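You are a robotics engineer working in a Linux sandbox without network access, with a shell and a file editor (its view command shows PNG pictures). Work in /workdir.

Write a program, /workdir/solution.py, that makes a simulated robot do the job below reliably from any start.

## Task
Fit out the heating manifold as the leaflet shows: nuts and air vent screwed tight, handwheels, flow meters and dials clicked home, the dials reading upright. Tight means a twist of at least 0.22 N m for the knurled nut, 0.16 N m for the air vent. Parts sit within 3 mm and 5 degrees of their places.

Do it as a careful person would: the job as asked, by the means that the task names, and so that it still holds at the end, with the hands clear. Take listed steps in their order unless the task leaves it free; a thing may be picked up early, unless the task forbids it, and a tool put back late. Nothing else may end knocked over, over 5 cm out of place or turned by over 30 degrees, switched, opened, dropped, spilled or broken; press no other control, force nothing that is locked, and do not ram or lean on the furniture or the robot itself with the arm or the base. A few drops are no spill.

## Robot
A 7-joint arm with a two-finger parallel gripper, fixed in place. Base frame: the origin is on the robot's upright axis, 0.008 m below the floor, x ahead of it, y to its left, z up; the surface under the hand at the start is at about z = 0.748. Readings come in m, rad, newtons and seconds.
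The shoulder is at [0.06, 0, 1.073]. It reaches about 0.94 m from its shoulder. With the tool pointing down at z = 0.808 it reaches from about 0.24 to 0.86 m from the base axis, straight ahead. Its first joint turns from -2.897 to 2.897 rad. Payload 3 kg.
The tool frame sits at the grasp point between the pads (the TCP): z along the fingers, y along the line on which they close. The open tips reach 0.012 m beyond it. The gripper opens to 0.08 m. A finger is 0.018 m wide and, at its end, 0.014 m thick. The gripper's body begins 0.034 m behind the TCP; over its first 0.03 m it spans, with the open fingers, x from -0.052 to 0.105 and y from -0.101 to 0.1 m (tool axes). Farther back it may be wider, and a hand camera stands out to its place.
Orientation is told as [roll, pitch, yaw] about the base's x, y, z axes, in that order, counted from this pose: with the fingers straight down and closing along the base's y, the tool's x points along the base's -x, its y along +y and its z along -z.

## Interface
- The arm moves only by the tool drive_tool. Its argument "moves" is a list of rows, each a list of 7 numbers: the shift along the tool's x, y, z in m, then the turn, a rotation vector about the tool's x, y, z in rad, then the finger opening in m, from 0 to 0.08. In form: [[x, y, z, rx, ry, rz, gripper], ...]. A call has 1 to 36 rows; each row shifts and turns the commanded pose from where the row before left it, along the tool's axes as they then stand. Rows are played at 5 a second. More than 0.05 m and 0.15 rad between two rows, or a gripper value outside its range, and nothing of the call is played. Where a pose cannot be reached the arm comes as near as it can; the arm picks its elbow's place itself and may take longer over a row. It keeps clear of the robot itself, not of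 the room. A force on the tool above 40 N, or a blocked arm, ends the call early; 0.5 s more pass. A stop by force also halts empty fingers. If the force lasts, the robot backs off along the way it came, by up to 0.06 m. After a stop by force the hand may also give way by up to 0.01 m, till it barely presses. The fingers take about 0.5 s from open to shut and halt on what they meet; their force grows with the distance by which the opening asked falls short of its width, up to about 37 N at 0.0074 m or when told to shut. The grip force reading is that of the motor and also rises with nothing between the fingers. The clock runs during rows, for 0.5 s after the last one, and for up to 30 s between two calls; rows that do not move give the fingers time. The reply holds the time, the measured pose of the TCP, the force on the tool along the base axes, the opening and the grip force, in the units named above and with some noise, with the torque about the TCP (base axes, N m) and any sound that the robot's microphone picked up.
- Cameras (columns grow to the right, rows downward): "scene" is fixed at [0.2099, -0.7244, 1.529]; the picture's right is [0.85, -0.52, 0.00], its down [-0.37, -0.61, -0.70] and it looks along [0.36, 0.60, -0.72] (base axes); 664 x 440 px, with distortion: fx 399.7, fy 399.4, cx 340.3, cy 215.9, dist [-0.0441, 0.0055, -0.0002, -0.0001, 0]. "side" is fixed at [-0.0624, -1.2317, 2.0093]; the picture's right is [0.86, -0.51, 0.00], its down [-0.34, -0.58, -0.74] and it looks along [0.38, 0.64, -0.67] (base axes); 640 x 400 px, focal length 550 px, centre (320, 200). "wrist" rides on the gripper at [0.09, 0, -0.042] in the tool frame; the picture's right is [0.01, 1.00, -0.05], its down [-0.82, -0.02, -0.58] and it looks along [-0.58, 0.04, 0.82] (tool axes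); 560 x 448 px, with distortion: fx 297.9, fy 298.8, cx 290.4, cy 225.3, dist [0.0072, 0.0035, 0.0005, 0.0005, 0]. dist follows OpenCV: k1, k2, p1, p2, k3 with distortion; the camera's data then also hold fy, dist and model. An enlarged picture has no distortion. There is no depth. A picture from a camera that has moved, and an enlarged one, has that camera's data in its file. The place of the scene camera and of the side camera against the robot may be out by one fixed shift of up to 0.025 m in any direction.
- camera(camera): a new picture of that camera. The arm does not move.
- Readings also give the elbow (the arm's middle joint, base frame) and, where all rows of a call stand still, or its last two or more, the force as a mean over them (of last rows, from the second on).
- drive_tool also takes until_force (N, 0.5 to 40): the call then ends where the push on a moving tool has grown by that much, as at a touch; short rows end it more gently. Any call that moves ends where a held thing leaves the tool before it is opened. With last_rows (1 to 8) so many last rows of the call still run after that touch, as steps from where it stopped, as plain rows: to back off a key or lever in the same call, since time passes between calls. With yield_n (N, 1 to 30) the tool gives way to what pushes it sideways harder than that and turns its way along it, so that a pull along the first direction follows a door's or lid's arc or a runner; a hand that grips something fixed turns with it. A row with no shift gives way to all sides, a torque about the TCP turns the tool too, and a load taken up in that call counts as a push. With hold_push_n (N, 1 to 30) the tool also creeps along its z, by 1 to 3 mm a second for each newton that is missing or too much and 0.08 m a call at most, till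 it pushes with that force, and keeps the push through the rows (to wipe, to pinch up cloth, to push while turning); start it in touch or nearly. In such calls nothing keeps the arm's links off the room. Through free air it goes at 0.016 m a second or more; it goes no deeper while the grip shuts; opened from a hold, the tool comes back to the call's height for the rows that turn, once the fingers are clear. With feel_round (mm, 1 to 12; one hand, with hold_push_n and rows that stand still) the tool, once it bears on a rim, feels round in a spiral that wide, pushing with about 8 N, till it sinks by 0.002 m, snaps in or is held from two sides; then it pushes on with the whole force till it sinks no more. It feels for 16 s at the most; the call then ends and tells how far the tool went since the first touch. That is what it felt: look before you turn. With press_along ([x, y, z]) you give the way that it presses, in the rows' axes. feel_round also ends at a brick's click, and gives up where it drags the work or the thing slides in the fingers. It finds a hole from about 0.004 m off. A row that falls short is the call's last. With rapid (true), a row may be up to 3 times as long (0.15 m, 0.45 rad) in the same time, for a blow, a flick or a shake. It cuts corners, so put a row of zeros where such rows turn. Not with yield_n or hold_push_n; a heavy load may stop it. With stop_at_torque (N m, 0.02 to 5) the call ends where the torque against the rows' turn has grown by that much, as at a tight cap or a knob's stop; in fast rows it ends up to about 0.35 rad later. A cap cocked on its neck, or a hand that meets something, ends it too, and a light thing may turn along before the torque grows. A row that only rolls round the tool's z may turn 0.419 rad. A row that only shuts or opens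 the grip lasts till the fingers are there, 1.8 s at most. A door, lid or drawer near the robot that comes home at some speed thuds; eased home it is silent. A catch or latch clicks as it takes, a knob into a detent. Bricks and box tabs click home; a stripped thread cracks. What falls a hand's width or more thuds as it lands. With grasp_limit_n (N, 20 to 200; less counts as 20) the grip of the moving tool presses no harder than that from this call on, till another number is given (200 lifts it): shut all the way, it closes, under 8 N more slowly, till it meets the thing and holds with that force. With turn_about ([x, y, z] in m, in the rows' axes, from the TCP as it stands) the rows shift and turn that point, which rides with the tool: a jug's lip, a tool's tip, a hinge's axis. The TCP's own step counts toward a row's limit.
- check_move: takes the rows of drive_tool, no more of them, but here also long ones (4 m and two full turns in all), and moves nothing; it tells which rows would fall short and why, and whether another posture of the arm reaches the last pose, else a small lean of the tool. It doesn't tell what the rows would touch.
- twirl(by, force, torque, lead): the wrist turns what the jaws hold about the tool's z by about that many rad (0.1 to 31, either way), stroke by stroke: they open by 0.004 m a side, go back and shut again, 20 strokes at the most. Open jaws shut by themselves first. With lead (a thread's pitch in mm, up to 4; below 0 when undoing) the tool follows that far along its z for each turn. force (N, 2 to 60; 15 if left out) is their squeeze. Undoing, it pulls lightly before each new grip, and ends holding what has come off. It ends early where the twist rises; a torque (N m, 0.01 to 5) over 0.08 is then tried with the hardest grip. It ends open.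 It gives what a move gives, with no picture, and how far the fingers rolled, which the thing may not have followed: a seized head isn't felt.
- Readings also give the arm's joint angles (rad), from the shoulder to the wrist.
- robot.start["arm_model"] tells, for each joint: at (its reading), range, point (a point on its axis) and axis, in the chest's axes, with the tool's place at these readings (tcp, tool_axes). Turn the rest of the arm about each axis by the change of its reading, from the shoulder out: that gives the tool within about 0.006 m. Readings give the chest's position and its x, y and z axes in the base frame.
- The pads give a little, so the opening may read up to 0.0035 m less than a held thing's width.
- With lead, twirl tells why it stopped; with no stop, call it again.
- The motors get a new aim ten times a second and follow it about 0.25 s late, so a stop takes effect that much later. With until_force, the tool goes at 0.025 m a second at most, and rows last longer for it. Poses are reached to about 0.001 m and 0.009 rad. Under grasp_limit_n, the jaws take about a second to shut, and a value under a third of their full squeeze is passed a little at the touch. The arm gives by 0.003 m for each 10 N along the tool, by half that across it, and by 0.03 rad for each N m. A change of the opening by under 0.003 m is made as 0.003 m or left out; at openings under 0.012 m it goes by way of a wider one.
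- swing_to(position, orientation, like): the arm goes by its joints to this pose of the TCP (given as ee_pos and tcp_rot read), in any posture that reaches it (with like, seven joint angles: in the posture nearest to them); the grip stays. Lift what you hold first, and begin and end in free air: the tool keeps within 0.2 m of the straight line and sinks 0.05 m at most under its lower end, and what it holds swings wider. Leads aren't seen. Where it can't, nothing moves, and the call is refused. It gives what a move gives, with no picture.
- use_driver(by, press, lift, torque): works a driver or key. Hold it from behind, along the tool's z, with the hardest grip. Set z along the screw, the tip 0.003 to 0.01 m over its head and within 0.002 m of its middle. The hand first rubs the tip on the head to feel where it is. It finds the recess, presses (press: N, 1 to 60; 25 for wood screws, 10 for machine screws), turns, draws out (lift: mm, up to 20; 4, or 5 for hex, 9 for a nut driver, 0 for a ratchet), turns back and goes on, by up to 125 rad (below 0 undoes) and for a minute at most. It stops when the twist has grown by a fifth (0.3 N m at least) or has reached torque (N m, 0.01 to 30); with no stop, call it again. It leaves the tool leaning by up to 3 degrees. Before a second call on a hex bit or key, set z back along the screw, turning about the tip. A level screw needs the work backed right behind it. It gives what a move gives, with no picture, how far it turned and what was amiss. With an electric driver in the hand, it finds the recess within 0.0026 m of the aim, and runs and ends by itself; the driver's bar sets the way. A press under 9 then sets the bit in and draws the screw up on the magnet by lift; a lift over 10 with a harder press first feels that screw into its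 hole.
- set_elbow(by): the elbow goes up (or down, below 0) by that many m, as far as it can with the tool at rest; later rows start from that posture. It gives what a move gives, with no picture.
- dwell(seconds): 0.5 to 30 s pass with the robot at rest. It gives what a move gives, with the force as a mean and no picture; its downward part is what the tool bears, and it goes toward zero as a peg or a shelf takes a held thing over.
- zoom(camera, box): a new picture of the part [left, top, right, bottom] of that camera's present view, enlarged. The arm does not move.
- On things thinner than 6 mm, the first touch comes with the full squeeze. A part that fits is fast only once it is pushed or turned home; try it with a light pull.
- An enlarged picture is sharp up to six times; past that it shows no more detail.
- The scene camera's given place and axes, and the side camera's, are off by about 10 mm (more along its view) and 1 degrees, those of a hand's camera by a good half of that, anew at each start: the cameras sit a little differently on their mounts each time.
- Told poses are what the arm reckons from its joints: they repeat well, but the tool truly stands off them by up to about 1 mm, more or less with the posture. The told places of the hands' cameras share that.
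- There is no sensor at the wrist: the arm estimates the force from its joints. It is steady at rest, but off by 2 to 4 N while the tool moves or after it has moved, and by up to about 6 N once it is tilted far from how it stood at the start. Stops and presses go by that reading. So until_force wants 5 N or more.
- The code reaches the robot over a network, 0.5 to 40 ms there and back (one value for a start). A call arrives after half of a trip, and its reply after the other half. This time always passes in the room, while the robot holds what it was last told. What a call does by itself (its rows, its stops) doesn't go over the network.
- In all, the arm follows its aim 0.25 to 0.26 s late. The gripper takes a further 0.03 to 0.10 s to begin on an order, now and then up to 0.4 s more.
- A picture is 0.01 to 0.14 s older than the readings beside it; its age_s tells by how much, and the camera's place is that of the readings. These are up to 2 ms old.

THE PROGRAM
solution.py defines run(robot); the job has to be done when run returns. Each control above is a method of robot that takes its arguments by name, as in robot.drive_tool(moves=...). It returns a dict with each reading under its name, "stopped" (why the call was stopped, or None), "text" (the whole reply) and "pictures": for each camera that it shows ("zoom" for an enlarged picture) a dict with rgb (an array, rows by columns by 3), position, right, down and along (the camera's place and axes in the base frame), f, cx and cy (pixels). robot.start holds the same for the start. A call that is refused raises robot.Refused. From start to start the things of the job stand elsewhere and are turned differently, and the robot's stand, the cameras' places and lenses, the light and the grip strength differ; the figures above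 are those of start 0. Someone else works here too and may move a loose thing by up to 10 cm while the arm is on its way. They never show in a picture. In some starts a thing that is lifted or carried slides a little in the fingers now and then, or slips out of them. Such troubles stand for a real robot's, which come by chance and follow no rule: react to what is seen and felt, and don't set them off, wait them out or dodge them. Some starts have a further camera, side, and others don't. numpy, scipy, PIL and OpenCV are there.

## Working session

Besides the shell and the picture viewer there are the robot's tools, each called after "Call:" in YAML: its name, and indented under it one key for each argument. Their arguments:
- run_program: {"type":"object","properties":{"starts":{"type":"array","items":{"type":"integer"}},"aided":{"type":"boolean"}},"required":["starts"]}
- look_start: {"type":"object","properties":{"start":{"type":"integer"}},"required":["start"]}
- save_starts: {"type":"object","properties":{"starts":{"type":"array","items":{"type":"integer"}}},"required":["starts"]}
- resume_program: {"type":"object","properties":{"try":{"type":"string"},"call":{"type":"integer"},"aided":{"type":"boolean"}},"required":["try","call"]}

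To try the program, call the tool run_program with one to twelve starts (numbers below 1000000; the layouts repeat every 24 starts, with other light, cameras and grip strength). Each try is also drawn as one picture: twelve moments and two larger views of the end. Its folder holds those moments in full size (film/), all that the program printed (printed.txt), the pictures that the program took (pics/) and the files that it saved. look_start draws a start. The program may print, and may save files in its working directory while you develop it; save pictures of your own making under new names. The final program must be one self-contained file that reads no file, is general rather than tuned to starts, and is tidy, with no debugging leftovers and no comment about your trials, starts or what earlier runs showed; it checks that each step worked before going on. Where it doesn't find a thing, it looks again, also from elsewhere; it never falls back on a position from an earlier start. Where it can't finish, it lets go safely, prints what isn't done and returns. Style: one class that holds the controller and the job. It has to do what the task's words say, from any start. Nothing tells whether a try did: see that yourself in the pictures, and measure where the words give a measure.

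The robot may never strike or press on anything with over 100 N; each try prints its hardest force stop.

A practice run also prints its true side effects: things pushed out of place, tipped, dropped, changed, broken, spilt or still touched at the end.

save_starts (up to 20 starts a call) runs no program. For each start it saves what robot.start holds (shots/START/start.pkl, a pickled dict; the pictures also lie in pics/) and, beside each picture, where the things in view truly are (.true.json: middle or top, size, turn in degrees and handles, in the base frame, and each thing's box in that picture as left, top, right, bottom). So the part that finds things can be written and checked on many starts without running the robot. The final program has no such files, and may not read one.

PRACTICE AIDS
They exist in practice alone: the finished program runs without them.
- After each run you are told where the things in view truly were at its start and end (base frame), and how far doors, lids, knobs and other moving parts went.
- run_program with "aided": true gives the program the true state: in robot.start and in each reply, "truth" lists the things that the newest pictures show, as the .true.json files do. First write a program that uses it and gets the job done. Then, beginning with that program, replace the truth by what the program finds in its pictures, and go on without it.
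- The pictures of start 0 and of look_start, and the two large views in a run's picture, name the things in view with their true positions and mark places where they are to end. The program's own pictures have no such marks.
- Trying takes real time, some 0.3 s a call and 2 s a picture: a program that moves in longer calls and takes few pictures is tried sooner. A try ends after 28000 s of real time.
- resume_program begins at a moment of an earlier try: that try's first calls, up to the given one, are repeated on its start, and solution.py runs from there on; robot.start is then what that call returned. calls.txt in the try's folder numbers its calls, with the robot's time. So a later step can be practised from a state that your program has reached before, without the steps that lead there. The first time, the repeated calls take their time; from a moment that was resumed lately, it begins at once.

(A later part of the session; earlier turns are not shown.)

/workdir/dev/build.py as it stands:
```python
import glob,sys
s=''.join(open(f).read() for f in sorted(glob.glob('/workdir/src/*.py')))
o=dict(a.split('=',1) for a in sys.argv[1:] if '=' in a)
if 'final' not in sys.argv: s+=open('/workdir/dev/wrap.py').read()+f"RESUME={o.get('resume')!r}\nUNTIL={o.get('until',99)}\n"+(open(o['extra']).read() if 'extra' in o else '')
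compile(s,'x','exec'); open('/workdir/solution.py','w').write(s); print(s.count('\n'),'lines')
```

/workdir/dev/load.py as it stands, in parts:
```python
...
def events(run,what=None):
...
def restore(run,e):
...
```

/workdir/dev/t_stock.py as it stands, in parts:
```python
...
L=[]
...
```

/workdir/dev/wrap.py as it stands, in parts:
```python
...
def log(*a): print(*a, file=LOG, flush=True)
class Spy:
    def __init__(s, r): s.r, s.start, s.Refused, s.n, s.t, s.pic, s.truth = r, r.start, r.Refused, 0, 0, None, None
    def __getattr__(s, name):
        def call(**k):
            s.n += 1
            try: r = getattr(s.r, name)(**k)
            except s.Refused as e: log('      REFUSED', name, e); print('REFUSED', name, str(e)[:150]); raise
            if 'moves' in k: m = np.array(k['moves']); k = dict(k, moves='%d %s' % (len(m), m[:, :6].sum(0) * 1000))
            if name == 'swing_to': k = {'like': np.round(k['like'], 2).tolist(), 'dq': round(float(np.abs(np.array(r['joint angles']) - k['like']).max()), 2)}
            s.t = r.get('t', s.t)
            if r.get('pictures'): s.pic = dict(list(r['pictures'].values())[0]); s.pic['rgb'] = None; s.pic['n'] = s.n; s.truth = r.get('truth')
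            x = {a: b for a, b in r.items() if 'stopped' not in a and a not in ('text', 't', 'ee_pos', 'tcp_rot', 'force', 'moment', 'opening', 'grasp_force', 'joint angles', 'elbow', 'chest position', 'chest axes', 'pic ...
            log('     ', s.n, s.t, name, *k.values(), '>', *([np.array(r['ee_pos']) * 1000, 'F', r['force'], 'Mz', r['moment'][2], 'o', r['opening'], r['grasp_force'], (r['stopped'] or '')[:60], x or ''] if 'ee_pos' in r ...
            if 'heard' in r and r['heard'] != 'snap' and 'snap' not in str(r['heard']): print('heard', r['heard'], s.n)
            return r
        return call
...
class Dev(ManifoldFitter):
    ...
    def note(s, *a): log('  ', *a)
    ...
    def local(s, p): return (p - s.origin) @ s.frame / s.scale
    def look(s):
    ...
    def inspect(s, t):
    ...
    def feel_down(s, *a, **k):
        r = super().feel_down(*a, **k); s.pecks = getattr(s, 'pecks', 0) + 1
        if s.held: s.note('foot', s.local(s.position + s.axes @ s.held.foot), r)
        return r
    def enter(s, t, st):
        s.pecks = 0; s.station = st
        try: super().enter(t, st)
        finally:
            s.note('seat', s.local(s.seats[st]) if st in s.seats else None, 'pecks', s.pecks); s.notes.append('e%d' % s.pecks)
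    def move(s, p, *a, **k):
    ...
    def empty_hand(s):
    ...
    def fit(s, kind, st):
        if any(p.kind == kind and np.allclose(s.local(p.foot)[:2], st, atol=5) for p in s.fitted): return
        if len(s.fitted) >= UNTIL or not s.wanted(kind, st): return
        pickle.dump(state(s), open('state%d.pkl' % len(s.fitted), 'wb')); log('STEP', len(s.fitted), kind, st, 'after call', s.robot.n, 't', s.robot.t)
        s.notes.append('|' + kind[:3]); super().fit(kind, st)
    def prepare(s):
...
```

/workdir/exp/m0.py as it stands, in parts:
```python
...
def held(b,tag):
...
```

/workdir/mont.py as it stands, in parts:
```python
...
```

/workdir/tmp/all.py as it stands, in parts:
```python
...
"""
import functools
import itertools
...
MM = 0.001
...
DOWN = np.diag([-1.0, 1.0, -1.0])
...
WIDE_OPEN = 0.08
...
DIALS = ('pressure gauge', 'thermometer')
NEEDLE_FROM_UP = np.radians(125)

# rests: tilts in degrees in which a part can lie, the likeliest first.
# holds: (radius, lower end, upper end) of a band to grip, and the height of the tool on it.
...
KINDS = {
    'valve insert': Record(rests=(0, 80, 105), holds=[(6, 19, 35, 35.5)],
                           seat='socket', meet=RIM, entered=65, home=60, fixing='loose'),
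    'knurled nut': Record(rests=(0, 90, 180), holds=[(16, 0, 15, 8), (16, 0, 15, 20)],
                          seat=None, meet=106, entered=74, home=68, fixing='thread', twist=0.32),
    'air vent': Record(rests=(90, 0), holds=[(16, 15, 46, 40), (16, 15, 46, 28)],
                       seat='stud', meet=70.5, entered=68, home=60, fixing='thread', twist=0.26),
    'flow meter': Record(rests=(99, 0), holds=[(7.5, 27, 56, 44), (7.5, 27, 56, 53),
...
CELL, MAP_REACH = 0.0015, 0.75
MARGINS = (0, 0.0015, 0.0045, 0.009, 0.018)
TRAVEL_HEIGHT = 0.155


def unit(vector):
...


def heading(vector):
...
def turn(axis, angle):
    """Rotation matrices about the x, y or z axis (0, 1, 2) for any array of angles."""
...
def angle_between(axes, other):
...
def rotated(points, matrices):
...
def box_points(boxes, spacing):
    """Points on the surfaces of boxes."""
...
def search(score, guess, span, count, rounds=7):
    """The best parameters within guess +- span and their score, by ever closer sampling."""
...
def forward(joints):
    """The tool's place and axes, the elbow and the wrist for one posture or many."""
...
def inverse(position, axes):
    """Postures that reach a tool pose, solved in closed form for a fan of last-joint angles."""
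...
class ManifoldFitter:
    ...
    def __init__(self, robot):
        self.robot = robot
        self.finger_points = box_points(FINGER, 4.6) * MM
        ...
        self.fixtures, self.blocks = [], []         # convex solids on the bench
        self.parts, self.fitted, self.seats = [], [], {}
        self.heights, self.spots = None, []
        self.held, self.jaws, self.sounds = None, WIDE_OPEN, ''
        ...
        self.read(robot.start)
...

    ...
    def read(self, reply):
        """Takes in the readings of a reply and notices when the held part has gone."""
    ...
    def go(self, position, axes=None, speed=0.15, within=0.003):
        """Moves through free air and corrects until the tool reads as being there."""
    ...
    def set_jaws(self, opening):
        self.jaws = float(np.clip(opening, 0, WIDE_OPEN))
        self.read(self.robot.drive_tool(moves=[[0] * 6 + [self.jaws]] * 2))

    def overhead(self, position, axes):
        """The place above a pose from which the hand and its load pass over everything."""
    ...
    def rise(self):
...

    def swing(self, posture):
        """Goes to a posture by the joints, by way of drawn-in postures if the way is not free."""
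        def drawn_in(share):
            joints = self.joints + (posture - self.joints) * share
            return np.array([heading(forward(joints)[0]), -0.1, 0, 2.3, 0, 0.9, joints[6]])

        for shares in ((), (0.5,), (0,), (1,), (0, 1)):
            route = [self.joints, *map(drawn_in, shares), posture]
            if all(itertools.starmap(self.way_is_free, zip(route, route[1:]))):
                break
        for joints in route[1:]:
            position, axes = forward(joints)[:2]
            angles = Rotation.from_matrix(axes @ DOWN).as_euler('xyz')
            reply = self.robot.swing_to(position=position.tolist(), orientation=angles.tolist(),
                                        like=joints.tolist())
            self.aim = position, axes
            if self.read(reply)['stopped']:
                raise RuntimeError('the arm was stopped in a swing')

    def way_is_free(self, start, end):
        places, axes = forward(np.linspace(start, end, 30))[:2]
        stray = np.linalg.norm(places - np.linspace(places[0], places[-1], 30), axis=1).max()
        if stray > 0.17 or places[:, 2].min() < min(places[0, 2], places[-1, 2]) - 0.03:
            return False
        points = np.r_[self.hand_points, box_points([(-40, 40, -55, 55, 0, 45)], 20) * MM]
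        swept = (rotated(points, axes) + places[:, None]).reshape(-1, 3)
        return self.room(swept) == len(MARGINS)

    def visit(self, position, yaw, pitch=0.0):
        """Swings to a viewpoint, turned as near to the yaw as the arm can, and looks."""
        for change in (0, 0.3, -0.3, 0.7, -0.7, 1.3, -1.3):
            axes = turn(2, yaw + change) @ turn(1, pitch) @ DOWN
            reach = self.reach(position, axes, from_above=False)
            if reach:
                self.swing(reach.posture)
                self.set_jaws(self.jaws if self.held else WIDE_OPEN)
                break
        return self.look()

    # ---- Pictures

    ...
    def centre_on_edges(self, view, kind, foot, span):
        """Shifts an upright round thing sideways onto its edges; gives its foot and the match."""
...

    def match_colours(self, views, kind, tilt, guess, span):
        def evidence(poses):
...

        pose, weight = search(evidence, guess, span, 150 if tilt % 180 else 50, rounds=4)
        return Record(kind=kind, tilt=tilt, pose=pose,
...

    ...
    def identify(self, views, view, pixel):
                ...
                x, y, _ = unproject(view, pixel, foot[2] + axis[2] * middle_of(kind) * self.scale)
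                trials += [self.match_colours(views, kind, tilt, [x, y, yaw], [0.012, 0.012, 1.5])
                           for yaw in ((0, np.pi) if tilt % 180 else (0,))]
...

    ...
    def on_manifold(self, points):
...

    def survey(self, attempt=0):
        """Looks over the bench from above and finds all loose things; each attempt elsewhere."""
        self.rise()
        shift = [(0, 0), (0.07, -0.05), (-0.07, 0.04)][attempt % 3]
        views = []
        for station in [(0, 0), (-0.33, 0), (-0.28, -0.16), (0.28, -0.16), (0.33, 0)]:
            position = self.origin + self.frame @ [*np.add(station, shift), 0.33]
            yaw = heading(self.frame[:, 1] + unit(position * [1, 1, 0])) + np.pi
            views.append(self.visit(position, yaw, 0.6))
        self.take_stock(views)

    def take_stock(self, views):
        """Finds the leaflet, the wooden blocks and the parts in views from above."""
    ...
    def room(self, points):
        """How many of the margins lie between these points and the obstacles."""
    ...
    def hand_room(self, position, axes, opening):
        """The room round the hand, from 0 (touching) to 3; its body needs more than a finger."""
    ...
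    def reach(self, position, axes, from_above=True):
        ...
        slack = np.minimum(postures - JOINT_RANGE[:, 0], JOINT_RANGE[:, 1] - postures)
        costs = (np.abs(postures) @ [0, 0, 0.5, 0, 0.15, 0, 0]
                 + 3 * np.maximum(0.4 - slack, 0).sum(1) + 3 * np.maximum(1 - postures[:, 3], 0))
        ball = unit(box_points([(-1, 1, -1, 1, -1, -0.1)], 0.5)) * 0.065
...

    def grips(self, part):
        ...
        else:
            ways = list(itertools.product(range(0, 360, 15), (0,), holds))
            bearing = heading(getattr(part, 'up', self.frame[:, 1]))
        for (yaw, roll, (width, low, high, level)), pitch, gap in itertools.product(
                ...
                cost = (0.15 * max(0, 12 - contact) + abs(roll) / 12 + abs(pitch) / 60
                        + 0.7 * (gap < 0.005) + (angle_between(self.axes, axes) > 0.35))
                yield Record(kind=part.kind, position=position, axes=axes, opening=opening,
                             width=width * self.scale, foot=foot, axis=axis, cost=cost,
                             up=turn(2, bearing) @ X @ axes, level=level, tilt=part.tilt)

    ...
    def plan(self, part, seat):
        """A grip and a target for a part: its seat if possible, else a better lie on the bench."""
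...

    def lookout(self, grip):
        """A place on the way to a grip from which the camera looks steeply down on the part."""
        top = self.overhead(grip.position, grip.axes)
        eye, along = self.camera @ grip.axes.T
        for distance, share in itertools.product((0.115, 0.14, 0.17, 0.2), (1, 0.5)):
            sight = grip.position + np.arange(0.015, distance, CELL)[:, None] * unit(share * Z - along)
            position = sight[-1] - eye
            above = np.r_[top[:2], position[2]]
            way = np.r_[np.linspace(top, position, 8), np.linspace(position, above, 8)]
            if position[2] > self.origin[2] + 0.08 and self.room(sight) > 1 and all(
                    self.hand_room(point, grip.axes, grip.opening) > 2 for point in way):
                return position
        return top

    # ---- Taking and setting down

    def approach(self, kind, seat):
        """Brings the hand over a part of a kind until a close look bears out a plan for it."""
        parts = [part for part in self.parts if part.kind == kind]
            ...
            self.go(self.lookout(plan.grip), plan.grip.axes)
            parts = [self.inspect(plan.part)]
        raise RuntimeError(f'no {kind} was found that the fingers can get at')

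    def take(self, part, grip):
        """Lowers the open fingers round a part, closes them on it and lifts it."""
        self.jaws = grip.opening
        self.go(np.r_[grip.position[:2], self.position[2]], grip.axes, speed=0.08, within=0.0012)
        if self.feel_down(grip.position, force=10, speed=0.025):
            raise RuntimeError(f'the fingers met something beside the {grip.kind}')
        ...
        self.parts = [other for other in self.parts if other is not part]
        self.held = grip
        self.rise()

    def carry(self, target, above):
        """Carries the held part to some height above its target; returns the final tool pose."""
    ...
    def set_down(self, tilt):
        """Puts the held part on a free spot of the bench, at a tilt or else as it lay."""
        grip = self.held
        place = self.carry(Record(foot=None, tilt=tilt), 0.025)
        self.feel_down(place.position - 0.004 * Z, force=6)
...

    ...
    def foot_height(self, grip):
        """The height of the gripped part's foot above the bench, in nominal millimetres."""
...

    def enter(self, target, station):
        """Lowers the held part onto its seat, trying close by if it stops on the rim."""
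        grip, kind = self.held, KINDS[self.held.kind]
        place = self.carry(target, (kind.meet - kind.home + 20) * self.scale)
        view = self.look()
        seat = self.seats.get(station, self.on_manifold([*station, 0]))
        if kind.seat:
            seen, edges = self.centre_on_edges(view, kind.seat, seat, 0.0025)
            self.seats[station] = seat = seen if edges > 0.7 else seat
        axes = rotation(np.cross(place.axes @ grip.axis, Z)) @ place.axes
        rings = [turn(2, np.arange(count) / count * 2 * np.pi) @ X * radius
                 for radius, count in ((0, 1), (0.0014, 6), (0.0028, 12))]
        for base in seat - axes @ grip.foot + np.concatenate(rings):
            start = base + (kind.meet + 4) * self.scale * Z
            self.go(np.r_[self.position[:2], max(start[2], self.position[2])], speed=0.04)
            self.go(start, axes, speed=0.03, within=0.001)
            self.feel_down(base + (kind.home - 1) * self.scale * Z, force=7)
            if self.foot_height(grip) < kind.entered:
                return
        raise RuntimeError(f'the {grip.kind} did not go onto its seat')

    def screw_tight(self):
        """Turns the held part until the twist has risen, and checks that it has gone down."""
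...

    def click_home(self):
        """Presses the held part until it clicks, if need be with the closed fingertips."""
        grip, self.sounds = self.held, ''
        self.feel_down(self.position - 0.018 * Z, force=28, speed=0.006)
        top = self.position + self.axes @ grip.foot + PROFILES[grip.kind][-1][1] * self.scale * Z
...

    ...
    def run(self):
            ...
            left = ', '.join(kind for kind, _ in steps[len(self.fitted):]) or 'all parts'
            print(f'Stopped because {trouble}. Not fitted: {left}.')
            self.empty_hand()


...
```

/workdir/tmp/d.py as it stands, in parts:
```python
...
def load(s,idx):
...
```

View /workdir/tmp/a.png

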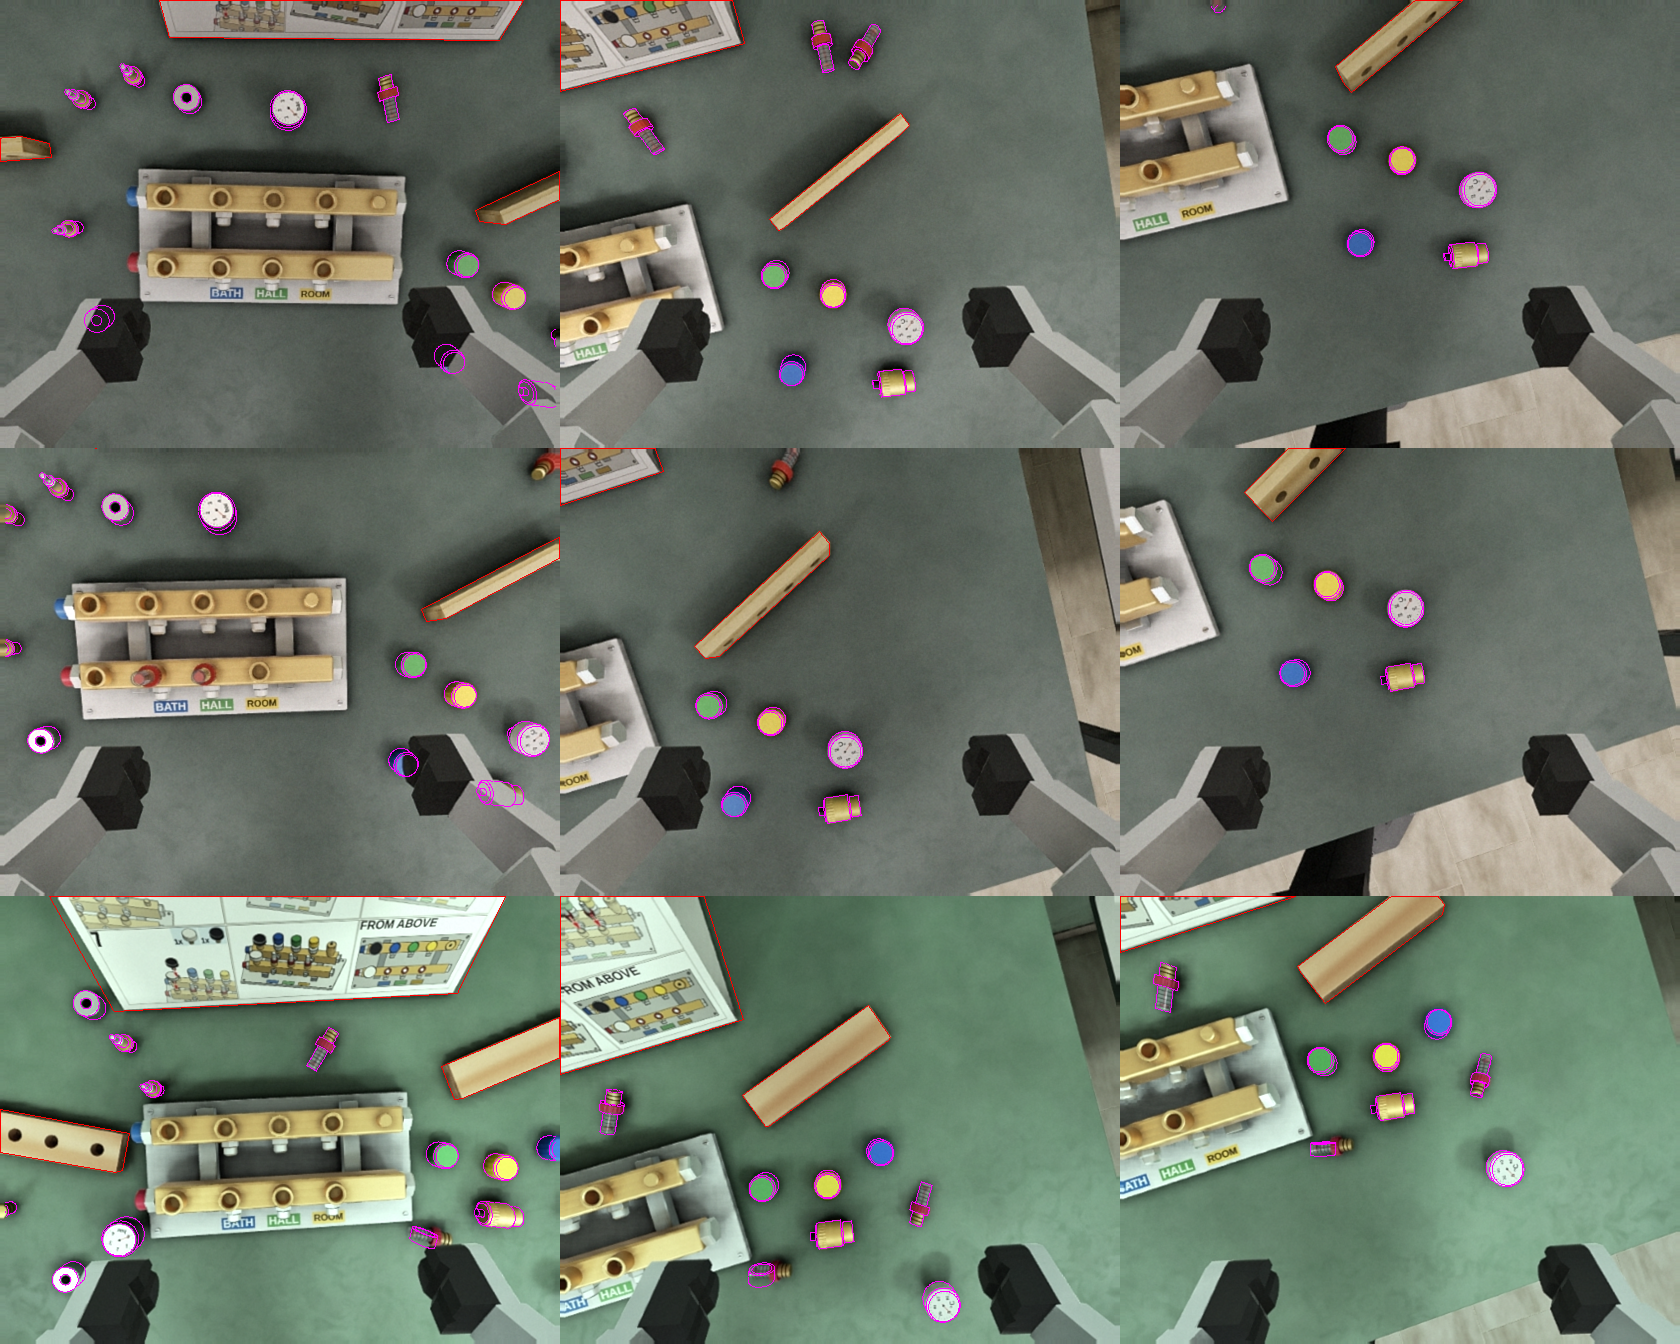

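```bash
cd /workdir && cp -r src tmp/src_v1 && cat > dev/ed.py <<'E'
import re,glob
def rep(old,new,n=1):
    hit=[f for f in sorted(glob.glob('/workdir/src/*.py')) if old in open(f).read()]
    assert len(hit)==1,(len(hit),old); s=open(hit[0]).read(); assert s.count(old)==n,(s.count(old),old); open(hit[0],'w').write(s.replace(old,new))
def meth(name,new):
    for f in sorted(glob.glob('/workdir/src/*.py')):
        s=open(f).read(); m=re.search(r'^    def %s\(.*?(?=^    def |^    @|^    # ----|^def |\Z)'%name,s,re.S|re.M)
        if m:
            tail='\n\n\n' if s[m.end():].startswith('def ') else '\n\n'
            open(f,'w').write(s[:m.start()]+(new.strip('\n')+tail if new else '')+s[m.end():]); return
    raise KeyError(name)
E
python - <<'E'
exec(open('/workdir/dev/ed.py').read())
meth('swing','''
    def swing(self, posture):
        """Goes to a posture by the joints, by way of drawn-in postures if the way is not free."""
        def drawn_in(share, keep_wrist):
            joints = self.joints + (posture - self.joints) * share
            wrist = joints[4:6] if keep_wrist else (0, 0.9)
            return np.array([heading(forward(joints)[3]), -0.1, 0, 2.2, *wrist, joints[6]])

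        detours = list(itertools.product(((0.5,), (0,), (1,), (0, 1)), (False, True)))
        for least, (shares, keep_wrist) in itertools.product((5, 3), [((), True)] + detours):
            route = [self.joints, *(drawn_in(share, keep_wrist) for share in shares), posture]
            if min(map(self.swing_room, route, route[1:])) >= least:
                with contextlib.suppress(self.robot.Refused):
                    for joints in route[1:]:
                        self.swing_straight(joints)
                    return
        raise RuntimeError('the arm found no free way')

    def swing_straight(self, posture):
        """Turns all joints evenly to a posture, in legs over which the tool's path bends little."""
        for count in range(1, 7):
            stops = np.linspace(self.joints, posture, count + 1)
            paths = [forward(np.linspace(*leg, 20))[0] for leg in itertools.pairwise(stops)]
            if all(np.linalg.norm(path - np.linspace(path[0], path[-1], 20), axis=1).max() < 0.15
                   and path[:, 2].min() > path[[0, -1], 2].min() - 0.03 for path in paths):
                break
        for joints in stops[1:]:
            position, axes = forward(joints)[:2]
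            angles = Rotation.from_matrix(axes @ DOWN).as_euler('xyz')
            reply = self.robot.swing_to(position=position.tolist(), orientation=angles.tolist(),
                                        like=joints.tolist())
            self.aim = position, axes
            if self.read(reply)['stopped']:
                raise RuntimeError('the arm was stopped in a swing')
''')
meth('way_is_free','''
    def swing_room(self, start, end):
        """The least room round the hand and its load between two postures."""
        places, axes = forward(np.linspace(start, end, 40))[:2]
        points = np.r_[self.hand_points, box_points([(-40, 40, -55, 55, 0, 45)], 20) * MM]
        return self.room((rotated(points, axes) + places[:, None]).reshape(-1, 3))
''')
meth('visit','''
    def visit(self, position, yaw, pitch=0.0):
        """Swings to a viewpoint, as near to the place and the yaw as the arm can, and looks."""
        for share, change in itertools.product((1, 0.9, 0.8), (0, 0.3, -0.3, 0.7, -0.7, 1.3, -1.3)):
            axes = turn(2, yaw + change) @ turn(1, pitch) @ DOWN
            reach = self.reach(position * [share, share, 1], axes, from_above=False)
            if reach and self.swing_room(reach.posture, reach.posture) == len(MARGINS):
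                self.swing(reach.posture)
                self.set_jaws(self.jaws if self.held else WIDE_OPEN)
                break
        return self.look()
''')
rep('import functools','import contextlib\nimport functools')
meth('survey','''
    def survey(self, attempt=0):
        """Looks over the bench from above and finds all loose things; each attempt elsewhere."""
        self.rise()
        shift, views = (0, 0.07, -0.07)[attempt % 3], []
        for x, y, pitch in [(0, 0, 0.7), (-0.33, 0, 0.75), (-0.28, -0.16, 0.6),
                            (0.28, -0.16, 0.6), (0.33, 0, 0.75)]:
            position = self.origin + self.frame @ [x + shift, y, 0.33]
            yaw = heading(self.frame[:, 1] + unit(position * [1, 1, 0])) + np.pi
            views.append(self.visit(position, yaw, pitch))
        self.take_stock(views)
''')
rep('''        pose, weight = search(evidence, guess, span, 150 if tilt % 180 else 50, rounds=4)''','''        span, count = (0.02, 250) if tilt % 180 else (0.012, 50)
        pose, weight = search(evidence, guess, [span, span, 1.5], count, rounds=5)''')
rep('def match_colours(self, views, kind, tilt, guess, span):','def match_colours(self, views, kind, tilt, guess):')
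rep('[x, y, yaw], [0.012, 0.012, 1.5])','[x, y, yaw])')
rep('''        costs = (np.abs(postures) @ [0, 0, 0.5, 0, 0.15, 0, 0]
                 + 3 * np.maximum(0.4 - slack, 0).sum(1) + 3 * np.maximum(1 - postures[:, 3], 0))''','''        costs = (np.abs(postures) @ [0, 0, 0.5, 0, 0.35, 0, 0]
                 + 3 * np.maximum(0.4 - slack, 0).sum(1)
                 + np.maximum([1, 0.25] - postures[:, [3, 5]], 0) @ [3, 2])''')
rep('''            ways = list(itertools.product(range(0, 360, 15), (0,), holds))
''','''            ways = list(itertools.product((np.arange(FACETS) + 0.5) * 360 / FACETS, (0,), holds))
''')
rep('NEEDLE_FROM_UP = np.radians(125)\n','NEEDLE_FROM_UP = np.radians(125)\nFACETS = 32     # round a dial\'s case; gripped between two of them it would turn\n')
rep('''                        + 0.7 * (gap < 0.005) + (angle_between(self.axes, axes) > 0.35))
''','''                        + 0.7 * (gap < 0.005) + (angle_between(self.axes, axes) > 0.35))
                cost += sum(2 for other in self.tried if angle_between(other.axes, axes) < 0.5
                            and np.linalg.norm(other.position - position) < 0.015)
''')
meth('lookout','''
    def lookout(self, grip):
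        """A place on the way to a grip from which the camera looks steeply down on the part."""
        top = self.overhead(grip.position, grip.axes)
        eye, along = self.camera @ grip.axes.T
        for distance, steep in itertools.product((0.115, 0.14, 0.17, 0.2), (1, 0.5, 0.1)):
            steps = np.arange(0.015, distance, CELL)[:, None]
            sight = grip.position + steps * unit(steep * Z - along)
            position = sight[-1] - eye
            above = np.r_[top[:2], position[2]]
            way = np.r_[np.linspace(top, position, 8), np.linspace(position, above, 8)]
            postures = inverse(position, grip.axes)
            easy = (np.abs(postures - grip.reach.posture).max(1) < 0.7) & (postures[:, 3] > 0.75)
            if (easy.any() and position[2] > self.origin[2] + 0.08 and self.room(sight) > 1
                    and all(self.hand_room(point, grip.axes, grip.opening) > 2 for point in way)):
                return position
        return top
''')
rep("self.parts, self.fitted, self.seats = [], [], {}","self.parts, self.fitted, self.seats = [], [], {}\n        self.tried = []                             # grips that came to nothing")
rep('''            self.rise()
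            self.swing(plan.grip.reach.posture)
''','''            self.rise()
            self.tried.append(plan.grip)
            self.swing(plan.grip.reach.posture)
''')
rep('''            parts = [self.inspect(plan.part)]
''','''            parts = [self.inspect(plan.part)]
            self.tried.pop()
''')
rep('''        self.jaws = grip.opening
        self.go(np.r_[grip''','''        self.jaws = grip.opening
        self.tried.append(grip)
        self.go(np.r_[grip''')
rep('''        self.held = grip
        self.rise()''','''        self.held = self.tried.pop()
        self.rise()''')
meth('enter','''
    def enter(self, target, station):
        """Lowers the held part onto its seat, feeling round for it if it stops on a rim."""
        grip, kind = self.held, KINDS[self.held.kind]
        place = self.carry(target, (kind.meet - kind.home + 20) * self.scale)
        view = self.look()
        seat = self.seats.get(station, self.on_manifold([*station, 0]))
        if kind.seat:
            seen, edges = self.centre_on_edges(view, kind.seat, seat, 0.0025)
            self.seats[station] = seat = seen if edges > 0.7 else seat
        base, self.sounds = seat - place.axes @ grip.foot, ''
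        self.go(base + (kind.meet + 5) * self.scale * Z, speed=0.03, within=0.001)
        self.feel_down(base + (kind.home - 1) * self.scale * Z, force=7)
        for _ in range(3):
            if self.foot_height(grip) > kind.entered:
                self.read(self.robot.drive_tool(moves=[[0] * 7] * 5, hold_push_n=8, feel_round=5,
                                                press_along=(-self.axes[2]).tolist()))
        if self.foot_height(grip) > kind.entered:
            raise RuntimeError(f'the {grip.kind} did not go onto its seat')
''')
meth('screw_tight','''
    def twist_held(self):
        """The twist with which the part between the fingers stands up to a further turn."""
        turned = self.robot.drive_tool(moves=[[0] * 7] * 2 + [[0, 0, 0, 0, 0, 0.02, 0]] * 4)
        return turned['moment'][2] - self.set_jaws(self.jaws)['moment'][2]

    def screw_tight(self):
        """Turns the held part until the twist has risen, and checks that it has gone down."""
        grip, kind, self.held = self.held, KINDS[self.held.kind], None
        self.jaws = grip.width + 0.012
        for calls in range(7):
            reply = self.read(self.robot.twirl(by=17 if calls < 2 else 5, force=20,
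                                               torque=SCREW_TWIST, lead=1.5 if calls < 2 else 0))
            tight = ('twist' in str(reply['stopped'])
                     or calls > 1 and self.twist_held() > 1.1 * kind.twist)
            if tight:
                break
        down = self.foot_height(grip) < kind.home + 5
        self.set_jaws(self.jaws)
        self.rise()
        if not (tight and down):
            raise RuntimeError(f'the {grip.kind} did not screw tight')
''')
rep("        self.read(self.robot.drive_tool(moves=[[0] * 6 + [self.jaws]] * 2))","        return self.read(self.robot.drive_tool(moves=[[0] * 6 + [self.jaws]] * 2))")
rep("entered=74, home=68, fixing='thread', twist=0.32","entered=77, home=68, fixing='thread', twist=0.22")
rep("twist=0.26)","twist=0.16)")
rep("TRAVEL_HEIGHT = 0.155\n","TRAVEL_HEIGHT = 0.155\nSCREW_TWIST = 0.3\n")
rep("        grip, self.sounds = self.held, ''\n        self.feel_down(self.position - 0.018","        grip = self.held\n        self.feel_down(self.position - 0.018")
rep('''            print(f'Stopped because {trouble}. Not fitted: {left}.')
            self.empty_hand()''','''            print(f'Stopped because {trouble}. Not fitted: {left}.')
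            with contextlib.suppress(RuntimeError, self.robot.Refused):
                self.empty_hand()''')
E
python - <<'E'
s=open('/workdir/dev/wrap.py').read()
s=s.replace("        s.pecks = 0; s.station = st\n","        s.pecks = s.robot.feels; s.station = st\n").replace("""            s.note('seat', s.local(s.seats[st]) if st in s.seats else None, 'pecks', s.pecks); s.notes.append('e%d' % s.pecks)""","""            n = s.robot.feels - s.pecks; s.note('seat', s.local(s.seats[st]) if st in s.seats else None, 'feels', n, s.held and s.local(s.position + s.axes @ s.held.foot)); s.notes.append('f' * n)
    def twist_held(s):
        t = super().twist_held(); s.note('twist', t); s.notes.append('T%.2f' % t); return t""").replace("; s.pecks = getattr(s, 'pecks', 0) + 1","")
s=s.replace("class Spy:\n","class Spy:\n    feels = 0\n").replace("            s.n += 1\n","            s.n += 1; s.feels += 'feel_round' in k\n")
s=s.replace("s.notes.append('|' + kind[:3])","s.notes.append('|' + kind[0].upper())")
open('/workdir/dev/wrap.py','w').write(s)
E
python dev/t_stock.py 011_start25:220 011_start0:36 | cut -c1-100; python dev/t_plan.py 0 1 | cut -c1-600; python dev/build.py
```

```text
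011_start25:220
   True thermometer 58 [ 403 -157] 17406 c5.6 e0.75
   True flow meter 99 [-245 -227] 7040 c3.5 e0.70
011_start0:36
   True flow meter 99 [ 77 159] 9404 c3.1 e0.94
   True flow meter 99 [ 225 -126] 6677 c2.9 e0.94
   True flow meter 99 [ 398 -117] 5811 c2.8 e0.91
0 1.5s val r3 c0.3 p0 | val r3 c0.3 p0 | val>0 r3 c10.5 p20 | knu r3 c1.6 p0 | knu r3 c2.5 p0 | knu>0 r3 c11.9 p30 | air>None r3 c20.8 p0 | blu r3 c0.0 p0 | gre r2 c2.0 p0[220 -12] | yel r3 c0.2 p0 | flo r3 c2.7 p20 | flo>None r3 c21.3 p0 | flo>None r1 c53.6 p15[ 77 159] | pre r2 c2.4 p0[-200  -88] | the r3 c1.2 p0
1 0.6s val r3 c0.6 p0 | val r3 c0.9 p0 | val r3 c1.8 p0 | knu r3 c0.8 p0 | knu r3 c0.8 p0 | knu r2 c2.6 p0[-105  154] | blu r3 c0.1 p0 | gre r3 c1.2 p0 | yel r3 c0.2 p0 | flo r2 c6.1 p22[129 188] | flo r2 c7.2 p31[366 240] | flo>None r2 c23.6 p25[397 186] | pre r3 c3.3 p0 | the r3 c1.3 p0
1374 lines
```

```bash
cd /workdir && cat > /tmp/q.py <<'E'
exec(open('/workdir/dev/load.py').read())
run,n='011_start25',220; E=[e for e in events(run,['survey']) if e['pic']['n']<=int(n)][-5:]
R=[restore(run,e) for e in E]; f=R[-1][0]; V=[r[1] for r in R]; me=f.match_edges
def m(views,p,**k):
    r=me(views,p,**k)
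    if p.kind in DIALS: print(p.kind,p.tilt,np.int32((r.foot-f.origin)@f.frame/MM),'%.0f c%.1f e%.2f'%(r.evidence,r.colours,r.edges),[round(me([v],p,span=.004).edges,2) for v in views])
    return r
f.match_edges=m; f.take_stock(V)
E
python /tmp/q.py
```

```text
pressure gauge 0 [ 14 141   0] 8416 c4.8 e0.97 [np.float64(0.97)]
thermometer 0 [ 14 141   0] 8307 c4.9 e0.97 [np.float64(0.97)]
thermometer 58 [ 34 160   6] 7679 c4.2 e0.78 [np.float64(0.79)]
thermometer 58 [ -5 132   6] 6675 c4.7 e0.68 [np.float64(0.7)]
thermometer 58 [-79 154   6] 7111 c1.2 e0.56 [np.float64(0.59), np.float64(0.66), np.float64(0.66)]
thermometer 58 [ 403 -157    6] 17406 c5.6 e0.75 [np.float64(0.6), np.float64(1.0), np.float64(1.08)]
thermometer 58 [ 412 -147    6] 17087 c5.6 e0.75 [np.float64(0.56), np.float64(1.07), np.float64(0.99)]
thermometer 0 [ 387 -135    0] 16458 c5.6 e0.73 [np.float64(0.69), np.float64(1.14), np.float64(1.22)]
pressure gauge 0 [ 387 -135    0] 13927 c4.6 e0.76 [np.float64(0.69), np.float64(1.14), np.float64(1.22)]
thermometer 58 [-393  -13    6] 5627 c1.8 e0.57 [np.float64(0.62), np.float64(0.56)]
thermometer 58 [-392  -12    6] 5534 c1.8 e0.57 [np.float64(0.63), np.float64(0.55)]
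thermometer 58 [-196 -100    6] 5692 c1.8 e0.52 [np.float64(0.42), np.float64(0.72), np.float64(0.73)]
thermometer 58 [-240 -121    6] 5338 c1.9 e0.49 [np.float64(0.51), np.float64(0.68), np.float64(0.66)]
```

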